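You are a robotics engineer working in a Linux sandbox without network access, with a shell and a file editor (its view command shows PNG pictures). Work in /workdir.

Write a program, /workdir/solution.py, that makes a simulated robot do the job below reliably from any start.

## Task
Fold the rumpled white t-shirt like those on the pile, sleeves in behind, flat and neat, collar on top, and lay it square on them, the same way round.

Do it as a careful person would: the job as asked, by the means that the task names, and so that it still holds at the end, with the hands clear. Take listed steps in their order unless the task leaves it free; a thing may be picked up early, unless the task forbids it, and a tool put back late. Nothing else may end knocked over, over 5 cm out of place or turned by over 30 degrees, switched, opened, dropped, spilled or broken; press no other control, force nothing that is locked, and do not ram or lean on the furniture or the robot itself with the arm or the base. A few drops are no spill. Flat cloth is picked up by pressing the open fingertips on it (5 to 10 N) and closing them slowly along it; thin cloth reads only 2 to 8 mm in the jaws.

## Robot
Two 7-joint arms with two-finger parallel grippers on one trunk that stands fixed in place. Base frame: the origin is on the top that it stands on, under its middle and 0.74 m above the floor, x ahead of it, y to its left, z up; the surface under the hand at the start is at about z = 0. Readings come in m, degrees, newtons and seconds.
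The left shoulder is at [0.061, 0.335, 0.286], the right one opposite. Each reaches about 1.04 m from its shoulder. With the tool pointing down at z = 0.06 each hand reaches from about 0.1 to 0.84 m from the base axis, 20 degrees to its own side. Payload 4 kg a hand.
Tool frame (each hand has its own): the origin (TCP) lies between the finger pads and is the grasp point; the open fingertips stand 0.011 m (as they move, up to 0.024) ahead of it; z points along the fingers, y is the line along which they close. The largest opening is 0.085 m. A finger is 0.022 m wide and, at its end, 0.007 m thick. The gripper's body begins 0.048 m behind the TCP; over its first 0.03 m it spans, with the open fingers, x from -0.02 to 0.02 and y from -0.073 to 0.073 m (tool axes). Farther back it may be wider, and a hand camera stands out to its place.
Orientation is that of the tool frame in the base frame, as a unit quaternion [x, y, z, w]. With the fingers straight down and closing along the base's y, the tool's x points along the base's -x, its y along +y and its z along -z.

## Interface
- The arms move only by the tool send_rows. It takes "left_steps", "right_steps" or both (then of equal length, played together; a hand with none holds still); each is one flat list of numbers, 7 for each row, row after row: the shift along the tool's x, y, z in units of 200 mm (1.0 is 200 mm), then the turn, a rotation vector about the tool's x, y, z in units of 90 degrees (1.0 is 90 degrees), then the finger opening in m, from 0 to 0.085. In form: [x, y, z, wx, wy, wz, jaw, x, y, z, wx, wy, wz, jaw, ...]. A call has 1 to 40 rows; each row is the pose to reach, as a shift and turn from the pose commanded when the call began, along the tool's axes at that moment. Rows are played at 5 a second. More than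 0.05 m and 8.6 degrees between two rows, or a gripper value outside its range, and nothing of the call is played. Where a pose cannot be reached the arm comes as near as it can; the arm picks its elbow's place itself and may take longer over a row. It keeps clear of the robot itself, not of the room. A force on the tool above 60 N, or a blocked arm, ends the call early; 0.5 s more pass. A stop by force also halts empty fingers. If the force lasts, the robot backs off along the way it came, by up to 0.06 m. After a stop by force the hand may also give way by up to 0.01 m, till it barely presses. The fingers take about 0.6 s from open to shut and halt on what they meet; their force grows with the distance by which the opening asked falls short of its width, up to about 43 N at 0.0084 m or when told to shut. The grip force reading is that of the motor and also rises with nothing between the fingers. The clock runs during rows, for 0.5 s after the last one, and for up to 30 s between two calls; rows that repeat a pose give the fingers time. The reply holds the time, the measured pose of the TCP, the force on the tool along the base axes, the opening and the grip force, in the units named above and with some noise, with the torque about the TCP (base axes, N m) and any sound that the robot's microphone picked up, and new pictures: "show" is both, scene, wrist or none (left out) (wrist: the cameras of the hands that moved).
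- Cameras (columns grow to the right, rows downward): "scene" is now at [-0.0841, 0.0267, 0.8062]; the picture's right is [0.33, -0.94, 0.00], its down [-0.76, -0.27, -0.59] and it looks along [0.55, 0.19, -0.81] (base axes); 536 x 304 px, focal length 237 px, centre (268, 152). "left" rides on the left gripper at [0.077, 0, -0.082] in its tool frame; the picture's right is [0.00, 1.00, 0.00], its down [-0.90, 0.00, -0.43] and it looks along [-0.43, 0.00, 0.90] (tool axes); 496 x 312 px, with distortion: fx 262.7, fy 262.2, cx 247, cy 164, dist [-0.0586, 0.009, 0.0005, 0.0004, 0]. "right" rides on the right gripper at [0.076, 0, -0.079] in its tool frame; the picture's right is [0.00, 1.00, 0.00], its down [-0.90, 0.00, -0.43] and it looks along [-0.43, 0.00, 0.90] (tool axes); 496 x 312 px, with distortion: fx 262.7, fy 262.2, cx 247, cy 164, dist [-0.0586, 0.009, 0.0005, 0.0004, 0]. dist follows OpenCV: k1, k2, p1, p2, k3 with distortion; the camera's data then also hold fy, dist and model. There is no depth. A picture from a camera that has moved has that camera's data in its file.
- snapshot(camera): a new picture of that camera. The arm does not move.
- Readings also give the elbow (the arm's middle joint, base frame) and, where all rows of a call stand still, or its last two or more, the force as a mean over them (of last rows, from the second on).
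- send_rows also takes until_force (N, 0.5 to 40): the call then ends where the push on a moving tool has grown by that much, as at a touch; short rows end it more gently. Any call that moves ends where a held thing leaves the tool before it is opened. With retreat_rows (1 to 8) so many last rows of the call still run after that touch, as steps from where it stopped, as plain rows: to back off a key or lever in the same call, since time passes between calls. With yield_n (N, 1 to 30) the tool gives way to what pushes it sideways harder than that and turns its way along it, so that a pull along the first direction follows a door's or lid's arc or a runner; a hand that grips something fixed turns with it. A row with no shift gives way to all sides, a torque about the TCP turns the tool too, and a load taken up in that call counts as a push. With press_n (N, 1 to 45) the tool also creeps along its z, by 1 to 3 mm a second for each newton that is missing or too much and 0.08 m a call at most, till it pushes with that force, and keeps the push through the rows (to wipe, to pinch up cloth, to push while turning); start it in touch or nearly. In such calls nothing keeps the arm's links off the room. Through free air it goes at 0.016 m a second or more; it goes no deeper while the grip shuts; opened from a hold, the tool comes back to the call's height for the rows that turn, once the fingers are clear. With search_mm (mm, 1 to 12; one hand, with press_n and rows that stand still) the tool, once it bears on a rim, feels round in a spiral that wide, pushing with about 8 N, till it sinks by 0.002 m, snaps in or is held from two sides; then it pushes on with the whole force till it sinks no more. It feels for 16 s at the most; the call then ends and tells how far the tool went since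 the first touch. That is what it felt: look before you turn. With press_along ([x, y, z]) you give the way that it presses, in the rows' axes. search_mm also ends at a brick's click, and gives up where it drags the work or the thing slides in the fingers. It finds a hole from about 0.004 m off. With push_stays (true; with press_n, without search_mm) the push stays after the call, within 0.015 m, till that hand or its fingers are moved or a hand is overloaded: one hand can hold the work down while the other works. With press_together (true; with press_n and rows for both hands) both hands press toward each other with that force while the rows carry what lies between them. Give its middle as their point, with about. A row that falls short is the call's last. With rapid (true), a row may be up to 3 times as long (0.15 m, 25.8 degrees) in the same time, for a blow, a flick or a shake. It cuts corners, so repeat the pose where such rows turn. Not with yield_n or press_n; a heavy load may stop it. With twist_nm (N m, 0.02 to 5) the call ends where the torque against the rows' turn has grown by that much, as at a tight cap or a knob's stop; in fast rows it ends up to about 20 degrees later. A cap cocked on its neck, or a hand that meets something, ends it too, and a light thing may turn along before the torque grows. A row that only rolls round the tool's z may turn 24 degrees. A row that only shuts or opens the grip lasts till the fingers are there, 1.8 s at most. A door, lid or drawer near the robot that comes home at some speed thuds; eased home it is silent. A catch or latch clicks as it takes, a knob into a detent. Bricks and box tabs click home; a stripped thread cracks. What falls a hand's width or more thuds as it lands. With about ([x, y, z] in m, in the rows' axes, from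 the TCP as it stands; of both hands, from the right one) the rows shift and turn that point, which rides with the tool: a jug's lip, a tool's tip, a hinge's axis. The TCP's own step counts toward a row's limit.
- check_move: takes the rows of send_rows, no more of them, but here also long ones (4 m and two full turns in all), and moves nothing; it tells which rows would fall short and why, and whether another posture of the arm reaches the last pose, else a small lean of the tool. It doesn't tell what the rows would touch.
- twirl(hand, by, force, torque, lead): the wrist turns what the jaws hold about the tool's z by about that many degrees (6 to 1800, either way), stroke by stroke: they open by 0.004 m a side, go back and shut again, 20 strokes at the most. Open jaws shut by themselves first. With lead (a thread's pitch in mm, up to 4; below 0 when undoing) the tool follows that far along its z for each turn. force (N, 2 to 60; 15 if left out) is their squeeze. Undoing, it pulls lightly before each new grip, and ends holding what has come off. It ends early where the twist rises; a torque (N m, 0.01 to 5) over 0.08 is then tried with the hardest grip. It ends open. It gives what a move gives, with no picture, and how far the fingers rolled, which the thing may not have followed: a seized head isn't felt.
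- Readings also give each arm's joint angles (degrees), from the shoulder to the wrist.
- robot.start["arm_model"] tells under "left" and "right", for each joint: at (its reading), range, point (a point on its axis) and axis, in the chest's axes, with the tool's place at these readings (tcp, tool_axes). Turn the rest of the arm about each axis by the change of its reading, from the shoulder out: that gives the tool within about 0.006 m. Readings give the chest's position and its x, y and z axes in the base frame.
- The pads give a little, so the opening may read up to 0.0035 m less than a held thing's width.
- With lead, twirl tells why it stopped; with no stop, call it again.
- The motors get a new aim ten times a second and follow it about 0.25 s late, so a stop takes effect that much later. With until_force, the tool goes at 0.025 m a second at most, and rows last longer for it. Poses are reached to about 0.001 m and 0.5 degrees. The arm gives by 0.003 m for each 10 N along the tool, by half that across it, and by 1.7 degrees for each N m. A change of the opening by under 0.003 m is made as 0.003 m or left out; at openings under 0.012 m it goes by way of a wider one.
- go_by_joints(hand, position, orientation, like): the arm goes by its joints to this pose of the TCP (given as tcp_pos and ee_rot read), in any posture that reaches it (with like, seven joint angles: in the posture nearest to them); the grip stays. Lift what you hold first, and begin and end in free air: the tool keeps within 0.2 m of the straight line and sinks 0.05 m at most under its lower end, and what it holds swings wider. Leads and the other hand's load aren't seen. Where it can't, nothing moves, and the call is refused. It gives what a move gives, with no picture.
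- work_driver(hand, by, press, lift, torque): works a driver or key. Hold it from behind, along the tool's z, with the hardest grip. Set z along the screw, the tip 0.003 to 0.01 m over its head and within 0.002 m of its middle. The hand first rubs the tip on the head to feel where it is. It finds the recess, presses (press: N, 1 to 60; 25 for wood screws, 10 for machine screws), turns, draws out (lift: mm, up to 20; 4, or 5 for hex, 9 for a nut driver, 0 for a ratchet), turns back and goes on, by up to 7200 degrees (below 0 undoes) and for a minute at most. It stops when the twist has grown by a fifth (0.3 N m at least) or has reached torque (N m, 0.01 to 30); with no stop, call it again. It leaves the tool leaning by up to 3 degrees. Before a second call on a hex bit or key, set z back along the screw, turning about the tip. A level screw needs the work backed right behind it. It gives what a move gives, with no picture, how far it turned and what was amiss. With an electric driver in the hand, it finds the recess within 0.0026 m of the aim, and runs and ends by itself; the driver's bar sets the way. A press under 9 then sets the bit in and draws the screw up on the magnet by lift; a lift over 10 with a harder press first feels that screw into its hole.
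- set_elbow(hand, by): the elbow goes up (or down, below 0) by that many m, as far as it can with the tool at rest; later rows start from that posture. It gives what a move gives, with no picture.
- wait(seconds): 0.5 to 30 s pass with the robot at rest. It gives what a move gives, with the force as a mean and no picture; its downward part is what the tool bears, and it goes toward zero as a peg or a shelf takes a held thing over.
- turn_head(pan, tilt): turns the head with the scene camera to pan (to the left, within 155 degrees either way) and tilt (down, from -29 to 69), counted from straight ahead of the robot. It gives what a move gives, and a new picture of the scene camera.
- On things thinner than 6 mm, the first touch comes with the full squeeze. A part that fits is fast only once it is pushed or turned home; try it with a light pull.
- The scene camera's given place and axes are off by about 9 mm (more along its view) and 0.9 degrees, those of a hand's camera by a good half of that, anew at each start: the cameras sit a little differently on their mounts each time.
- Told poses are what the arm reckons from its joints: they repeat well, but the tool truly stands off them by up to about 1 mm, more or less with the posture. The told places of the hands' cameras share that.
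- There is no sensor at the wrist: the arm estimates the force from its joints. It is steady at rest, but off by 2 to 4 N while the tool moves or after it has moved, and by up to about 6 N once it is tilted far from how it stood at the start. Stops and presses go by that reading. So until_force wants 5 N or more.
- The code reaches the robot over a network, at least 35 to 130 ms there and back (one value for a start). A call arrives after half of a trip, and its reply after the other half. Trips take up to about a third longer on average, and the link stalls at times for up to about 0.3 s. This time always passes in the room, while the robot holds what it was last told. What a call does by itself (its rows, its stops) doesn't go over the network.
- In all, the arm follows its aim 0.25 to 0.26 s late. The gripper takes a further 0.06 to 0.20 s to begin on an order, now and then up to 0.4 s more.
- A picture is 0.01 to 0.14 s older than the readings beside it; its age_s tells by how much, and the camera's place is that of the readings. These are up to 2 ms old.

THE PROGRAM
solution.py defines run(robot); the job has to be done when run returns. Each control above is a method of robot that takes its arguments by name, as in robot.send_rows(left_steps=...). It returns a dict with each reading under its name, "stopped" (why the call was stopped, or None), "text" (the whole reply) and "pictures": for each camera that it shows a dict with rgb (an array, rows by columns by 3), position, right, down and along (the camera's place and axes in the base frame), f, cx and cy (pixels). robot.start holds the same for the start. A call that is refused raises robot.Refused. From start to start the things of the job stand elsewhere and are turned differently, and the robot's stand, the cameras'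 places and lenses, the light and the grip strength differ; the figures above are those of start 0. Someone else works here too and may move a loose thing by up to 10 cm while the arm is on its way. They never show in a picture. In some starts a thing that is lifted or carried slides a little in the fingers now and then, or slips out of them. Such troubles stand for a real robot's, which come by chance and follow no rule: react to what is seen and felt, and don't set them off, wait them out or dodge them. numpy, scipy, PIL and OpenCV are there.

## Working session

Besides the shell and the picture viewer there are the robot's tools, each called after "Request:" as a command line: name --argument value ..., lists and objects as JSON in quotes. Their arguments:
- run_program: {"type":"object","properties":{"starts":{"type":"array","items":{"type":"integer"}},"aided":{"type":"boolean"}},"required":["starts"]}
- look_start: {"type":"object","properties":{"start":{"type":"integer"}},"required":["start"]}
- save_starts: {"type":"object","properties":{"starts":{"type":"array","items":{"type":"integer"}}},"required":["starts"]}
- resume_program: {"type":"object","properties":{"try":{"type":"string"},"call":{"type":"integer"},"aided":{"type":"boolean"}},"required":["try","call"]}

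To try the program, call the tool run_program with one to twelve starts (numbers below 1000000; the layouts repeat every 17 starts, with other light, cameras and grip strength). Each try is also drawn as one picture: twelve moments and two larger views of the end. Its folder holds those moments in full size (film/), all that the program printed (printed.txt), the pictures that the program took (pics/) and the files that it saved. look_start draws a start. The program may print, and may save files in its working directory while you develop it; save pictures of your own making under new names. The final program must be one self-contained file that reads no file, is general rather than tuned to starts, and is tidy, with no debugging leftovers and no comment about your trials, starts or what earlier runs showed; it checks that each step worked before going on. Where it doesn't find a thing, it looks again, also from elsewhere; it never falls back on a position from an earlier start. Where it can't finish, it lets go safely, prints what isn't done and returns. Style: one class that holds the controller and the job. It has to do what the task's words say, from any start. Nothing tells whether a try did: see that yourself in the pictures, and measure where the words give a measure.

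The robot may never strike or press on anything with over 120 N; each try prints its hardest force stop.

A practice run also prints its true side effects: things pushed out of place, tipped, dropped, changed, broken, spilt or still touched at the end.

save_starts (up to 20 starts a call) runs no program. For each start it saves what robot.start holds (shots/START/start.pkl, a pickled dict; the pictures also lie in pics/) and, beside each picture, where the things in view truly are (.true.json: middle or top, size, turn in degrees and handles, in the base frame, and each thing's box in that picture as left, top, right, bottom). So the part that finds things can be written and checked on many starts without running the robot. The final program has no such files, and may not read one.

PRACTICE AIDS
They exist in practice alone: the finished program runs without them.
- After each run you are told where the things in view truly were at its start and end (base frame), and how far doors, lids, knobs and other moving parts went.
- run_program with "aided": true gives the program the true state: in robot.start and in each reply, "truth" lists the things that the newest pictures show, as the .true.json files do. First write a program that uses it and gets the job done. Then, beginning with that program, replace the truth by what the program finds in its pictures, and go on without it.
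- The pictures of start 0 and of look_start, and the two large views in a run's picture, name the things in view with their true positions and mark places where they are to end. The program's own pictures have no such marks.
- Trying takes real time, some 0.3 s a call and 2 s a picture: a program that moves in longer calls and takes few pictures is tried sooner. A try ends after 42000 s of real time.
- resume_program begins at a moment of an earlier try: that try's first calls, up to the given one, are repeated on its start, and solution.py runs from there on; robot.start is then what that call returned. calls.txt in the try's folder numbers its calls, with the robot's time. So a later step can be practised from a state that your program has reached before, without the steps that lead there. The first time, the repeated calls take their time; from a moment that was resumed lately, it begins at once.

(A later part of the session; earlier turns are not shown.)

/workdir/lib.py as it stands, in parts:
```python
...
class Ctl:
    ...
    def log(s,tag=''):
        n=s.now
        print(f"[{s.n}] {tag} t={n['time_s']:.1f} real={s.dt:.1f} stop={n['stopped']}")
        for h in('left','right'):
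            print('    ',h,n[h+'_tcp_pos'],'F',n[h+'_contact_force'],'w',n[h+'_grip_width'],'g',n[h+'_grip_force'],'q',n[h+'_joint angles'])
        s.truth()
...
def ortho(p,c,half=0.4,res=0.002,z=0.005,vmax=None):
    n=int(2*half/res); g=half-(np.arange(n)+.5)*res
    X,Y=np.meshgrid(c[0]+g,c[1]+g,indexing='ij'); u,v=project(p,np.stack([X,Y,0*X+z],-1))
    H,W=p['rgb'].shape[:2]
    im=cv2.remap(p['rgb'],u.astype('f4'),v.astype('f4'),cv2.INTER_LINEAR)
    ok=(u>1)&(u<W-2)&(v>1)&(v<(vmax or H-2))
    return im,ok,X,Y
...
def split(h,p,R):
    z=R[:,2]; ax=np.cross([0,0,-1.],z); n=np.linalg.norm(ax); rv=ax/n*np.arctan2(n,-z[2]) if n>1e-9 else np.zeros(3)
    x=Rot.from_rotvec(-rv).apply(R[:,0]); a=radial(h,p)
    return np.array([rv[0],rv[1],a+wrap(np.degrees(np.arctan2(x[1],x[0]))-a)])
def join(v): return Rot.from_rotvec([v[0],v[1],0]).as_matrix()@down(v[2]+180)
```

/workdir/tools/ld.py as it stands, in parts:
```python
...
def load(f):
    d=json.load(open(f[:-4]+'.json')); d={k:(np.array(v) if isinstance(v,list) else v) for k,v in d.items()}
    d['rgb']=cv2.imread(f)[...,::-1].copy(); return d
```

View /workdir/view/a.png

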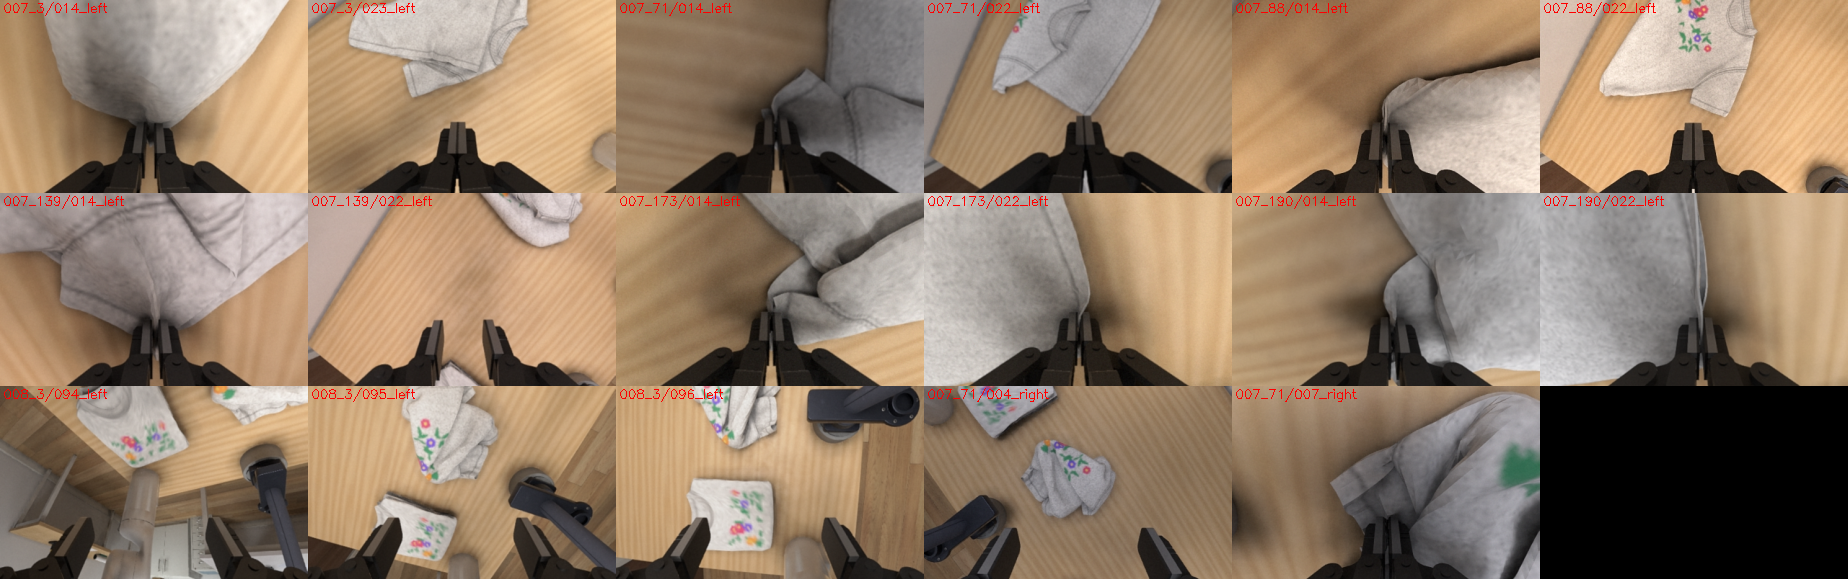

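```bash
cd /workdir; grep -h '!!' runs/007_start*/log.txt | sed 's/(1 is at the shoulder)//g; s/approached as far as the arm can//' | cut -c1-150; cat > solution.py <<'E'
import sys,os
sys.path.insert(0,'/workdir')
from lib import *
def run(robot):
    sys.stdout=open('log.txt','w',buffering=1)
    def rows(js,dz=0,**k):
        t=robot_t[0]; f=[]
        for i,j in enumerate(js): f+=[0,0,dz*((i+1)%2)/0.2,0,0,0,j]
        r=robot.send_rows(left_steps=f,**k); robot_t[0]=r['time_s']
        return f"{r['time_s']-t:.1f}s {r['left_grip_width']*1000:.1f}/{r['left_grip_force']:.0f}"
    robot_t=[0]
    for name,js,dz in [('one',[0],0),('one+2',[0,0,0],0),('three',[.02,.01,0,0],0),('five',[.024,.018,.012,.006,0,0],0),('one mv1',[0,0,0],.001),('one mv3',[0,0,0],.003),('three mv.5',[.02,.01,0,0],.0005),('three mv1',[.02,.01,0,0],.001),('three mv2',[.02,.01,0,0],.002),('five mv2',[.024,.018,.012,.006,0,0],.002),('hi mv2',[.024,.018,.012,0,0],.002)]:
        out=[]
        for i in range(6):
            rows([0.03]); out.append(rows(js,dz))
            if float(out[-1].split('/')[1])<10: out[-1]+=' WEAK>'+rows([0])+'>'+rows([0.004,0])
        print(name,' | '.join(out))
E
```

```text
   !! 17 left hand out of reach, : row 2 (row 2: the arm would meet the other arm; short by 0.017 m and 5.0 degrees)
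   !! 18 left hand out of reach, : row 1 (row 1: the arm would meet the other arm; short by 0.03 m and 7.0 degrees)
   !! 19 left hand out of reach, : row 1 (row 1: the arm would meet the other arm; short by 0.03 m and 7.0 degrees)
   !! 17 left hand out of reach, : row 3 (row 3: the arm would meet the other arm; short by 0.034 m and 5.0 degrees)
   !! 17 left hand out of reach, : row 2 (row 2: the arm would meet the other arm; short by 0.03 m and 5.0 degrees)
   !! 18 left hand out of reach, : row 2 (row 2: the arm would meet the robot's body; short by 0.0 m and 0.0 degrees)
   !! 19 left hand out of reach, : row 6 (row 6: the arm would meet the robot's body; short by 0.0 m and 0.0 degrees)
   !! 17 left hand out of reach, : row 3 (row 3: the arm would meet the other arm; short by 0.023 m and 6.0 degrees)
   !! 17 left hand out of reach, : row 2 (row 2: the arm would meet the other arm; short by 0.005 m and 1.0 degrees)
   !! 19 left hand out of reach, : row 6 (row 6: the arm would meet the robot's body; short by 0.0 m and 0.0 degrees)
```

Request:
run_program --starts '[37]' --aided true

```text
start 37: the program ran to its end; ended at 190 s after 132 calls; force stops 0; side effects: none; picture: runs/009_start37/film.png
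truly, at the start (base frame, m): white printed t-shirt middle [0.239, -0.055, 0.024], its own corners (two of the hem, then the upper outer ends) [[0.227, -0.027, 0.001], [0.218, -0.051, 0.001], [0.269, -0.101, 0.001], [0.156, -0.052, 0.007]], the middle of its top edge [0.299, -0.046, 0.01], 23% lying open; folded t-shirt middle [0.247, 0.23, 0.031], turned -89.0 degrees; folded t-shirt middle [0.257, 0.233, 0.01], turned -92.0 degrees
truly, at the end (base frame, m): white printed t-shirt middle [0.239, -0.055, 0.024], its own corners (two of the hem, then the upper outer ends) [[0.227, -0.027, 0.001], [0.218, -0.051, 0.001], [0.269, -0.101, 0.001], [0.156, -0.052, 0.007]], the middle of its top edge [0.299, -0.046, 0.01], 23% lying open; folded t-shirt middle [0.247, 0.23, 0.031], turned -89.0 degrees; folded t-shirt middle [0.257, 0.233, 0.01], turned -92.0 degrees
```

```bash
cd /workdir; cat runs/009_start37/log.txt
```

```text
one 1.3s 0.0/17 | 1.2s 0.0/17 | 1.2s 0.0/17 | 1.3s 0.0/18 | 1.1s 0.0/18 | 1.3s 0.0/18
one+2 1.7s 0.0/17 | 1.7s 0.0/18 | 1.4s 0.0/18 | 1.5s 0.0/18 | 1.7s 0.0/18 | 1.7s 0.0/17
three 2.1s 0.0/18 | 1.7s 0.0/18 | 2.0s 0.0/17 | 2.2s 0.0/18 | 1.7s 0.0/18 | 2.0s 0.0/18
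five 2.8s 0.0/17 | 2.1s 0.0/18 | 2.1s 0.0/18 | 2.8s 0.0/18 | 2.8s 0.0/18 | 2.8s 0.0/18
one mv1 1.2s 0.0/17 | 1.3s 0.0/18 | 1.3s 0.0/17 | 1.2s 0.0/18 | 1.3s 0.0/18 | 1.2s 0.0/18
one mv3 1.2s 0.0/18 | 1.2s 0.0/18 | 1.2s 0.0/18 | 1.2s 0.0/18 | 1.3s 0.0/18 | 1.2s 0.0/18
three mv.5 1.8s 0.0/18 | 2.0s 0.0/17 | 2.0s 0.0/18 | 2.0s 0.0/18 | 1.8s 0.0/18 | 2.0s 0.0/18
three mv1 1.4s 0.0/18 | 1.4s 0.0/17 | 1.5s 0.0/17 | 1.5s 0.0/18 | 1.5s 0.0/17 | 1.4s 0.0/18
three mv2 1.4s 0.0/17 | 1.5s 0.0/18 | 1.5s 0.0/17 | 1.5s 0.0/17 | 1.5s 0.0/18 | 1.4s 0.0/18
five mv2 1.8s 0.0/16 | 1.9s 0.0/18 | 1.9s 0.0/18 | 1.9s 0.0/17 | 1.9s 0.0/18 | 1.9s 0.0/18
hi mv2 1.6s 0.0/16 | 1.7s 0.0/17 | 1.6s 0.0/17 | 1.6s 0.0/17 | 1.6s 0.0/17 | 1.6s 0.0/16
```

```bash
cd /workdir; ls; ls runs; cat lib.py
```

```text
__pycache__
lib.py
pics
runs
shots
solution.py
start0
tools
view
002_start1
003_start3
004_start0
004_start1
004_start10
004_start12
004_start16
004_start2
004_start3
004_start4
004_start5
004_start7
004_start8
004_start9
005_start3
006_start3
007_start105
007_start122
007_start139
007_start156
007_start173
007_start190
007_start20
007_start3
007_start37
007_start54
007_start71
007_start88
008_start3
009_start37
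import numpy as np, cv2, time, pickle, os
from scipy.spatial.transform import Rotation as Rot, Slerp
def unit(v):
    v=np.asarray(v,float); return v/np.linalg.norm(v)
def frame(z,y):
    z=unit(z); y=np.asarray(y,float); y=unit(y-z*(y@z)); return np.column_stack([np.cross(y,z),y,z])
def down(yaw=0,lean=0):
    """camera looks toward azimuth yaw; lean tips the fingers toward it"""
    return Rot.from_euler('z',yaw,degrees=True).as_matrix()@Rot.from_euler('y',-lean,degrees=True).as_matrix()@np.diag([-1.,1,-1])
class Ctl:
    def __init__(s,robot):
        s.r=robot; s.now=robot.start; s.n=0
        s.jaw={h:(0.085 if s.now[h+'_grip_width']>0.07 else 0.0 if s.now[h+'_grip_width']<0.015 else s.now[h+'_grip_width']) for h in('left','right')}
    def pose(s,h):
        return np.array(s.now[h+'_tcp_pos']),Rot.from_quat(s.now[h+'_ee_rot']).as_matrix()
    def call(s,name,**k):
        t=time.time(); s.now=getattr(s.r,name)(**k); s.n+=1; s.dt=time.time()-t
        return s.now
    def log(s,tag=''):
        n=s.now
        print(f"[{s.n}] {tag} t={n['time_s']:.1f} real={s.dt:.1f} stop={n['stopped']}")
        for h in('left','right'):
            print('    ',h,n[h+'_tcp_pos'],'F',n[h+'_contact_force'],'w',n[h+'_grip_width'],'g',n[h+'_grip_force'],'q',n[h+'_joint angles'])
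        s.truth()
    def truth(s):
        for t in s.now.get('truth',[]) or []:
            if 'white' in t['name']: print('     TRUE',{k:v for k,v in t.items() if k not in('name','box')})
    def move(s,step=0.045,turn=8.0,show=None,hold=0,opts={},**ways):
        hands=list(ways)
        ways={h:(w if isinstance(w,list) else [w]) for h,w in ways.items()}
        cur={h:s.pose(h)+(s.jaw[h],) for h in hands}
        rows={h:[] for h in hands}
        for i in range(len(ways[hands[0]])):
            nxt={}; n=1; A={}; B={}
            for h in hands:
                w=tuple(ways[h][i])+(None,)*3
                nxt[h]=tuple(cur[h][k] if w[k] is None else (np.asarray(w[k],float) if k<2 else w[k]) for k in range(3))
                A[h]=split(h,*cur[h][:2]); B[h]=split(h,*nxt[h][:2])
                a=sum(np.degrees(Rot.from_matrix(join(A[h]+f*(B[h]-A[h])).T@join(A[h]+(f+.25)*(B[h]-A[h]))).magnitude()) for f in (0,.25,.5,.75))
                n=max(n,int(np.ceil(np.linalg.norm(nxt[h][0]-cur[h][0])/step)),int(np.ceil(a/turn)))
            if len(ways[hands[0]][i])>3: n=max(n,ways[hands[0]][i][3])
            for h in hands:
                for k in range(1,n+1):
                    f=k/n
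                    rows[h].append((cur[h][0]+f*(nxt[h][0]-cur[h][0]),join(A[h]+f*(B[h]-A[h])),cur[h][2]+f*(nxt[h][2]-cur[h][2])))
            cur=nxt
        for h in hands: rows[h]+= [rows[h][-1]]*hold
        N=len(rows[hands[0]]); i=0
        while i<N:
            j=min(N,i+40); k={}
            for h in hands:
                p,R=s.pose(h)
                for m in range(i+1,j):
                    if Rot.from_matrix(R.T@rows[h][m][1]).magnitude()>3.0: j=m; break
            for h in hands:
                p,R=s.pose(h); flat=[]; lp,lR=p,R
                for q,Q,w in rows[h][i:j]:
                    d=q-lp; lp=lp+d*min(1,(max(step,0.045)+0.003)/(np.linalg.norm(d)+1e-9))
                    rv=Rot.from_matrix(lR.T@Q).as_rotvec(); lR=lR@Rot.from_rotvec(rv*min(1,np.radians(max(turn,8)+0.3)/(np.linalg.norm(rv)+1e-9))).as_matrix()
                    flat+=list(R.T@(lp-p)/0.2)+list(Rot.from_matrix(R.T@lR).as_rotvec()/(np.pi/2))+[float(np.clip(w,0,0.085))]
                k[h+'_steps']=[round(float(x),5) for x in flat]; s.jaw[h]=rows[h][j-1][2]
            if show and j==N: k['show']=show
            s.call('send_rows',**k,**opts)
            for l in s.now['text'].split('\n'):
                if 'reach' in l: print('   !!',s.n,l)
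            if s.now['stopped']: break
            i=j
        return s.now
    def snap(s,cam,name=None):
        r=s.r.snapshot(camera=cam); s.n+=1
        p=r['pictures'][cam]
        if 'truth' in r:
            for t in r['truth']:
                if 'white' in t['name']: print('     TRUE',{k:v for k,v in t.items() if k not in('name','box')})
        return p
    def pinch(s,h,xy,R,z0=0.10,open_=0.05,force=7,zmin=-0.005):
        s.move(**{h:([xy[0],xy[1],z0],R,open_)})
        s.move(**{h:([xy[0],xy[1],zmin],R,open_)},step=0.02,opts=dict(until_force=6)); s.log('touch')
        s.move(**{h:[(None,None,open_,2),(None,None,0.0,8)]},hold=3,opts=dict(press_n=force)); s.log('pinch')

SH={'left':np.array([0.06,0.33,0.286]),'right':np.array([0.06,-0.33,0.286])}
OTHER={'left':'right','right':'left'}; SIDE={'left':1,'right':-1}
def planar(r,z,tilt):
    t=np.radians(tilt); wr,wz=r-0.31*np.sin(t),z+0.31*np.cos(t)-0.286
    d=np.hypot(wr,wz); dc=np.clip(d,0.12,0.7349)
    fore=np.arctan2(wz,wr)-np.arccos((0.314**2+dc*dc-0.421**2)/(2*0.314*dc))
    return d,np.degrees(fore)+90-tilt
def best_tilt(r,z,pref=0):
    T=np.arange(-45,100,1.0); d,j6=planar(r,z,T)
    cost=np.abs(T-pref)/1000+np.maximum(0,0.275-d)*10+np.maximum(0,d-0.70)*10+np.maximum(0,j6-106)/30+np.maximum(0,15-j6)/30
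    return T[np.argmin(cost)]
def radial(h,p):
    return np.degrees(np.arctan2(p[1]-SH[h][1],p[0]-SH[h][0]))
def aim(h,p,yaw=None,tilt=None,pref=0):
    """tool down with its x at azimuth yaw, tipped outward as far as the reach asks"""
    a=radial(h,p)
    if yaw is None: yaw=a
    if tilt is None: tilt=best_tilt(np.hypot(*(np.array(p[:2])-SH[h][:2])),p[2],pref)
    ax=np.array([np.sin(np.radians(a)),-np.cos(np.radians(a)),0])
    return Rot.from_rotvec(np.radians(tilt)*ax).as_matrix()@down(yaw+180)
def wrap(a): return (a+180)%360-180
def near_yaw(h,p,yaw,bias=0):
    a=radial(h,p)+bias; return a+(yaw-a+90)%180-90
def ext(w): return np.interp(w,[0,0.02,0.03,0.04,0.05,0.06,0.07,0.085],[0.024,0.0238,0.0232,0.022,0.0205,0.0185,0.016,0.011])
def project(p,P):
    d=P-p['position']; z=d@p['along']; x=d@p['right']/z; y=d@p['down']/z
    ok=z>0.02
    if 'dist' in p:
        k1,k2,p1,p2,k3=p['dist']; r2=x*x+y*y; ok&=r2<2.0
        f=1+k1*r2+k2*r2*r2+k3*r2**3
        x,y=x*f+2*p1*x*y+p2*(r2+2*x*x), y*f+p1*(r2+2*y*y)+2*p2*x*y
    return np.where(ok,p['cx']+p['f']*x,-1),np.where(ok,p['cy']+p.get('fy',p['f'])*y,-1)
def ortho(p,c,half=0.4,res=0.002,z=0.005,vmax=None):
    n=int(2*half/res); g=half-(np.arange(n)+.5)*res
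    X,Y=np.meshgrid(c[0]+g,c[1]+g,indexing='ij'); u,v=project(p,np.stack([X,Y,0*X+z],-1))
    H,W=p['rgb'].shape[:2]
    im=cv2.remap(p['rgb'],u.astype('f4'),v.astype('f4'),cv2.INTER_LINEAR)
    ok=(u>1)&(u<W-2)&(v>1)&(v<(vmax or H-2))
    return im,ok,X,Y
def whiteness(im,ok):
    f=cv2.GaussianBlur(im.astype('f4'),(0,0),0.8)+4
    c=np.log(f[...,0]/f[...,2]); ok=ok&(f.sum(-1)>150)
    t=np.percentile(c[ok],75)
    return (c<0.55*t)&ok

def split(h,p,R):
    z=R[:,2]; ax=np.cross([0,0,-1.],z); n=np.linalg.norm(ax); rv=ax/n*np.arctan2(n,-z[2]) if n>1e-9 else np.zeros(3)
    x=Rot.from_rotvec(-rv).apply(R[:,0]); a=radial(h,p)
    return np.array([rv[0],rv[1],a+wrap(np.degrees(np.arctan2(x[1],x[0]))-a)])
def join(v): return Rot.from_rotvec([v[0],v[1],0]).as_matrix()@down(v[2]+180)
```

```bash
cd /workdir; cat runs/007_start37/solution.py; ls tools; ls runs/007*; cat tools/ld.py tools/sheet.py
```

```text
import sys,os
sys.path.insert(0,'/workdir')
from lib import *
DRY=False
def run(robot):
    k=int(os.getcwd().split('start')[-1].split('_')[0])//17
    sys.stdout=open('log.txt','w',buffering=1)
    c=Ctl(robot)
    OPEN=[0.03,0.05][k%2]; ALONG=(k//2)%3==2; PRESS=(k//6)%2==0; INSET=[0.015,0.025,0.012][(k//2)%3]
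    print('variant',k,OPEN,ALONG,PRESS,INSET)
    def true():
        return [t for t in c.now['truth'] if 'white' in t['name']][0]
    def W(h,p,yaw=None,jaw=None,**kw): return (p,aim(h,p,yaw,**kw),jaw)
    def check(tag):
        c.log(tag)
    def pinch(h,xy,dirn,z0=0.005):
        yaw=near_yaw(h,xy,np.degrees(np.arctan2(dirn[1],dirn[0]))+(90 if ALONG else 0))
        R=aim(h,[*xy,0.03],yaw); dz=0.12 if DRY else 0
        print('pinch',h,xy,yaw)
        c.move(**{h:[([*xy,0.10+dz],R,OPEN),([*xy,ext(OPEN)+z0+0.004+dz],R,OPEN)]}); check('above')
        if PRESS and not DRY:
            c.move(**{h:[(None,None,OPEN,2)]},opts=dict(press_n=7)); check('pressed')
            p=c.pose(h)[0]
            c.move(**{h:[(p+[0,0,ext(0)-ext(OPEN)-0.001],None,0.0,5)]},hold=2,opts=dict(press_n=7),show='wrist'); check('pinched')
        else:
            c.move(**{h:[([*xy,ext(OPEN)+0.001+dz],R,OPEN,2)]}); check('pressed')
            c.move(**{h:[([*xy,ext(OPEN*0.6)+0.001+dz],R,OPEN*0.6,2),([*xy,ext(0)+0.001+dz],R,0.0,3)]},hold=2,show='wrist'); check('pinched')
        return yaw
    def look(h,xy,z=0.33):
        a=np.radians(radial(h,xy)); p=[xy[0]-0.07*np.cos(a),xy[1]-0.07*np.sin(a),z]
        return W(h,p,None,0.085,tilt=25)
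    def farthest(h,centre,dirn):
        im,ok,X,Y=ortho(c.now['pictures'][h],centre,0.25,vmax=215)
        m=cv2.morphologyEx(whiteness(im,ok&(X>0.11)&(X<0.68)&~((X<0.39)&(Y>0.11))).astype('u1'),cv2.MORPH_OPEN,np.ones((3,3)))
        n,lab,st,_=cv2.connectedComponentsWithStats(m); m=lab==1+np.argmax(st[1:,4])
        s=np.where(m,X*dirn[0]+Y*dirn[1],-9); i=np.unravel_index(np.argmax(s),s.shape); tip=np.array([X[i],Y[i]])
        nb=m&(np.hypot(X-tip[0],Y-tip[1])<0.04); d=unit(tip-[X[nb].mean(),Y[nb].mean()])
        im[~m]//=2; cv2.circle(im,i[::-1],4,(255,0,0),1); cv2.imwrite(f'tip{c.n}.png',im[...,::-1])
        print('tip',tip,d); return tip,d
    c.call('turn_head',pan=-8,tilt=42)
    c.move(left=W('left',[0.42,0.3,0.3],0),right=look('right',[0.26,-0.056]),show='wrist'); check('look')
    g=np.array(true()['own_corners'][3][:2])+[0.012,0.03]
    pinch('right',g+([0,0] if k%3 else [0,-0.015]),[-1,0],0.012)
    P=np.array([0.48,0.06])
    c.move(right=[W('right',[0.25,-0.06,0.3]),W('right',[0.40,-0.08,0.68])],hold=2,show='both'); check('hang')
    t=true(); oc=np.array(t['own_corners']); dist=np.linalg.norm(oc-c.pose('right')[0],axis=1); print('dist',dist)
    L=0.55 if DRY else dist.max()
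    c.move(right=[W('right',[*P,L+0.03]),W('right',[0.44,-0.36,0.25])]); check('drag')
    c.move(left=look('left',P-[0,0.06]),show='both'); check('look')
    tip,d=(P,np.array([0,1.])) if DRY else farthest('left',P,[0.1,1])
    pinch('left',tip-INSET*d,d)
    S=L-0.08; cy=-0.10
    def two(x,z,S,jl=None,jr=None):
        return W('left',[x,cy+S/2,z],70,jl),W('right',[x,cy-S/2,z],-70,jr)
    def go(ws,**kw): c.move(left=[w[0] for w in ws],right=[w[1] for w in ws],**kw)
    go([two(0.45,0.3,S-0.1),two(0.45,0.50,S)],hold=2,show='both'); check('spread')
    if not DRY: go([two(0.45,0.50,S+0.12)],step=0.02,opts=dict(until_force=5),show='scene'); check('stretch')
    S=np.linalg.norm(c.pose('left')[0]-c.pose('right')[0])-0.015; print('S',S)
    go([two(0.30,0.40,S),two(0.62,0.05,S)]); check('laid')
    c.move(left=[(None,None,0.05),W('left',[0.55,0.1,0.2],20),look('left',[0.45,-0.05],0.38)],show='both'); check('look')
    tip,d=(np.array([0.3,0.]),np.array([-1,0.])) if DRY else farthest('left',[0.4,-0.05],[-1,0.15])
    pinch('left',tip-INSET*d,d)
    S=0.40
    go([two(0.45,0.3,S-0.05),two(0.45,0.55,S)],hold=2,show='both'); check('spread')
    if not DRY: go([two(0.45,0.55,S+0.2)],step=0.02,opts=dict(until_force=5),show='scene'); check('stretch')
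    S=np.linalg.norm(c.pose('left')[0]-c.pose('right')[0])-0.015; print('S',S)
    go([two(0.22,0.48,S),two(0.63,0.04,S)]); check('laid')
    go([two(0.63,0.04,S,0.05,0.05),two(0.6,0.2,S+0.05)])
    c.move(left=look('left',[0.42,-0.1],0.48),right=W('right',[0.45,-0.55,0.3]),show='both'); check('look')
a1.py
a2.py
ld.py
mont.py
sheet.py
top.py
top2.py
runs/007_start105:
calls.txt
film
film.png
log.txt
pics
printed.txt
solution.py
tip16.png
tip9.png

runs/007_start122:
calls.txt
film
film.png
log.txt
pics
printed.txt
solution.py
tip16.png
tip9.png

runs/007_start139:
calls.txt
film
film.png
log.txt
pics
printed.txt
solution.py
tip16.png
tip9.png

runs/007_start156:
calls.txt
film
film.png
log.txt
pics
printed.txt
solution.py
tip16.png
tip9.png

runs/007_start173:
calls.txt
film
film.png
log.txt
pics
printed.txt
solution.py
tip16.png
tip9.png

runs/007_start190:
calls.txt
film
film.png
log.txt
pics
printed.txt
solution.py
tip16.png
tip9.png

runs/007_start20:
calls.txt
film
film.png
log.txt
pics
printed.txt
solution.py

runs/007_start3:
calls.txt
film
film.png
log.txt
pics
printed.txt
solution.py
tip16.png
tip9.png

runs/007_start37:
calls.txt
film
film.png
log.txt
pics
printed.txt
solution.py
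tip16.png
tip9.png

runs/007_start54:
calls.txt
film
film.png
log.txt
pics
printed.txt
solution.py
tip16.png
tip9.png

runs/007_start71:
calls.txt
film
film.png
log.txt
pics
printed.txt
solution.py
tip16.png
tip9.png

runs/007_start88:
calls.txt
film
film.png
log.txt
pics
printed.txt
solution.py
tip16.png
tip9.png
import json,cv2,numpy as np,glob
def load(f):
    d=json.load(open(f[:-4]+'.json')); d={k:(np.array(v) if isinstance(v,list) else v) for k,v in d.items()}
    d['rgb']=cv2.imread(f)[...,::-1].copy(); return d
import sys,glob,cv2,numpy as np,os
# sheet.py out scale cols files...
out,sc,cols=sys.argv[1],float(sys.argv[2]),int(sys.argv[3]); T=[]
for f in sys.argv[4:]:
    im=cv2.imread(f)
    if im is None: continue
    im=cv2.resize(im,None,fx=sc,fy=sc,interpolation=cv2.INTER_AREA if sc<1 else cv2.INTER_CUBIC)
    cv2.putText(im,f.replace('runs/','').replace('pics/','').replace('start','').replace('.png',''),(3,12),0,0.42,(0,0,255),1); T.append(im)
H=max(t.shape[0] for t in T); W=max(t.shape[1] for t in T)
T=[cv2.copyMakeBorder(t,0,H-t.shape[0],0,W-t.shape[1],0) for t in T]
while len(T)%cols: T.append(T[0]*0)
cv2.imwrite(out,np.vstack([np.hstack(T[i:i+cols]) for i in range(0,len(T),cols)]))
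```

View /workdir/start0/pics/000_scene.png

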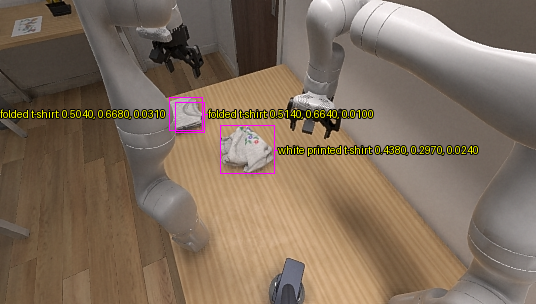

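```bash
cd /workdir; python - <<'E'
import glob,subprocess
fs=[]
for d in sorted(glob.glob('runs/007_*')):
    L=sorted(glob.glob(d+'/pics/*_left.png'))
    if len(L)>6: fs+= [L[2],L[5],L[-1]]
subprocess.run(['python','tools/sheet.py','view/s.png','0.6','6']+fs)
E
cat shots/0/pics/*scene.true.json; ls shots/0 shots/0/pics
```

```text
{"time_s": 0.0, "things": [{"name": "white printed t-shirt", "centre": [0.438, 0.297, 0.024], "corners": [[0.451, 0.426, 0.012], [0.343, 0.248, 0.011], [0.445, 0.18, 0.001], [0.536, 0.369, 0.027]], "top_z": 0.068, "own_corners": [[0.456, 0.322, 0.001], [0.431, 0.317, 0.001], [0.415, 0.248, 0.001], [0.399, 0.37, 0.007]], "lies_open": 0.23, "neck": [0.477, 0.251, 0.01], "box": [220, 125, 274, 173]}, {"name": "folded t-shirt", "centre": [0.504, 0.668, 0.031], "size": [0.189, 0.229, 0.021], "yaw": -133.0, "tilt": 0, "foot_top_z": [0.021, 0.042], "box": [169, 97, 202, 130]}, {"name": "folded t-shirt", "centre": [0.514, 0.664, 0.01], "size": [0.189, 0.229, 0.021], "yaw": -136.0, "tilt": 0, "foot_top_z": [-0.002, 0.022], "box": [175, 102, 204, 132]}]}shots/0:
pics
start.pkl

shots/0/pics:
000_left.json
000_left.png
000_left.true.json
000_right.json
000_right.png
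000_right.true.json
000_scene.json
000_scene.png
000_scene.true.json
```

View /workdir/view/s.png

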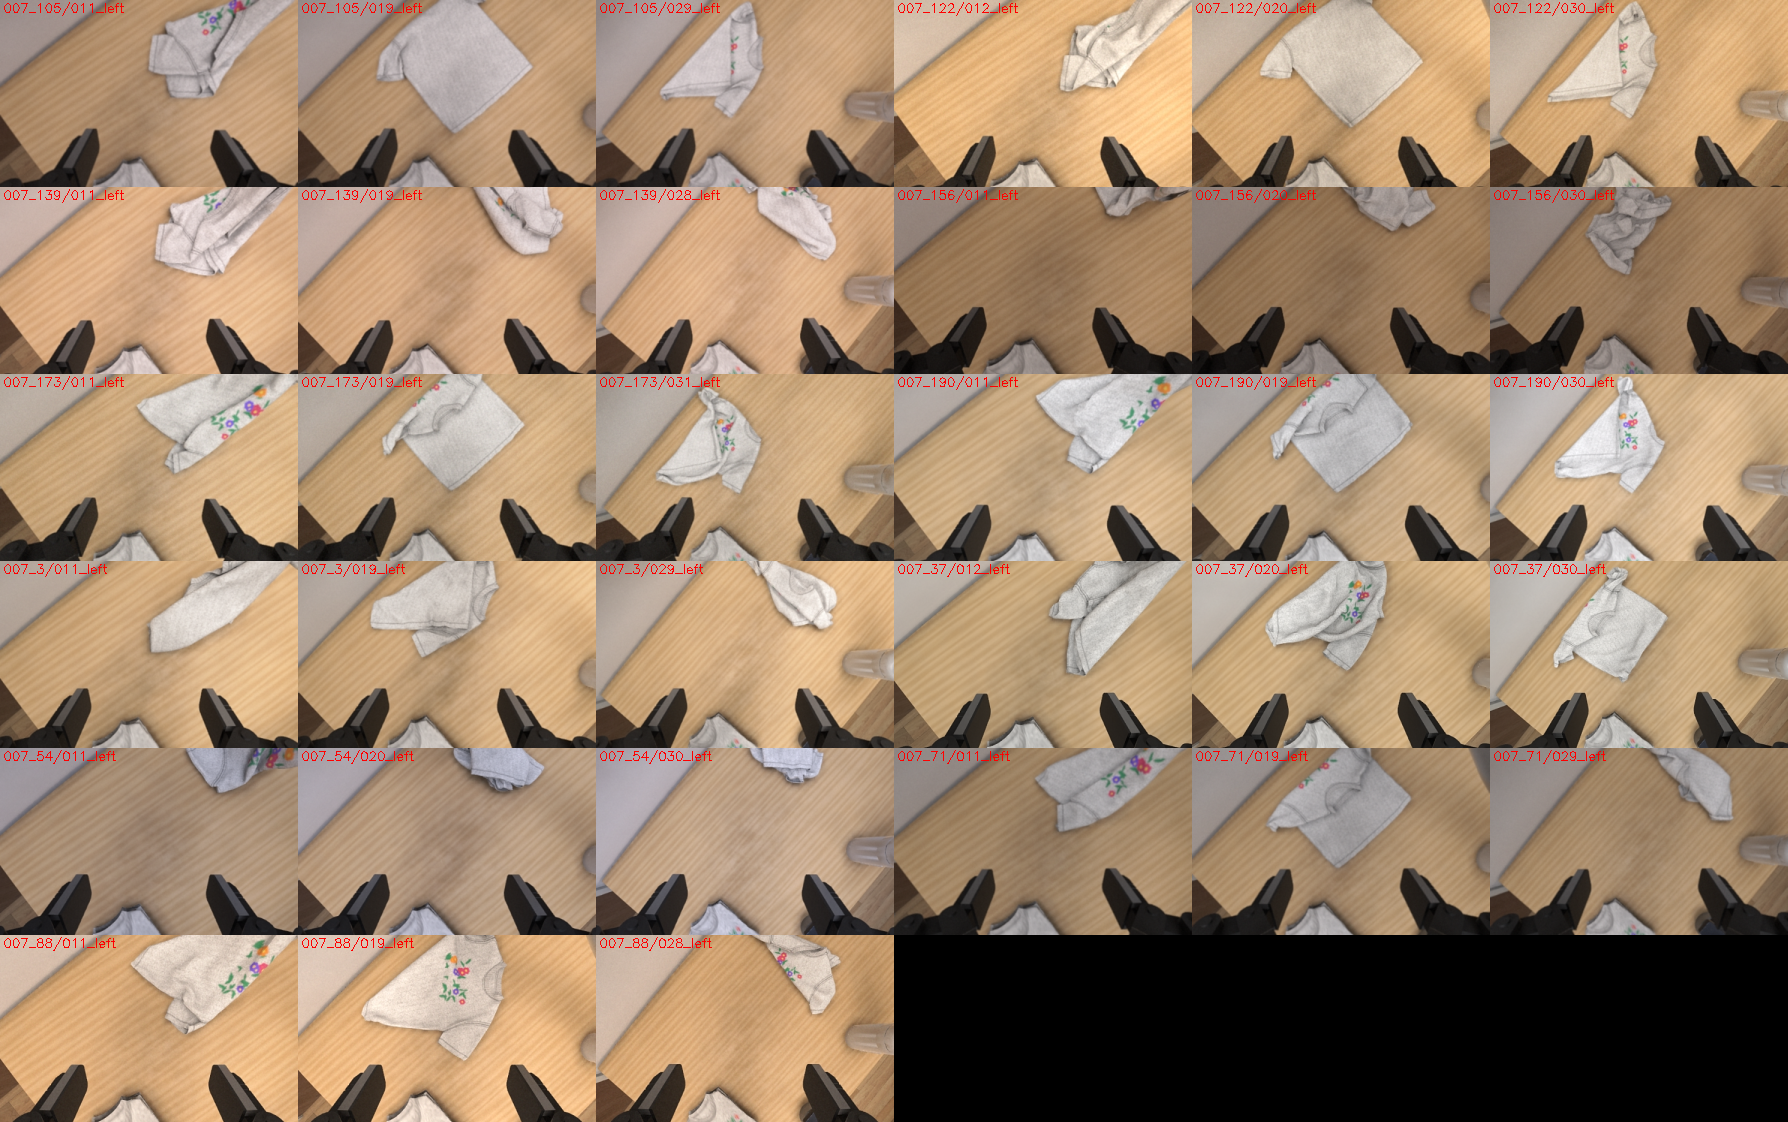

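```bash
cd /workdir; cat > tools/sv.py <<'E'
import sys; sys.path.insert(0,'/workdir')
from lib import *
T=[]
for k in [0,1,2,3,4,5,7,8,9,10,12,16]:
    st,ps=pickle.load(open(f'runs/004_start{k}/survey.pkl','rb'))
    acc=None
    for p in [st['pictures']['scene']]+list(ps)[:0]+[ps[i] for i in (0,1,3)]:
        p={a:(np.array(b) if isinstance(b,list) else b) for a,b in p.items()}
        im,ok,X,Y=ortho(p,[0.2,0],1.0,0.005,0)
        sat=np.log((im[...,0]+4.)/(im[...,2]+4.))*ok
        if acc is None: acc=im*ok[...,None]; best=sat
        else:
            m=ok&(sat>best+0.1); acc[m]=im[m]; best[m]=sat[m]
    cv2.putText(acc,str(k),(5,20),0,0.7,(255,0,0),2); T.append(acc)
cv2.imwrite('view/s.png',np.vstack([np.hstack(T[i:i+4]) for i in range(0,12,4)])[...,::-1])
E
python tools/sv.py
```

```text
(no output)
```

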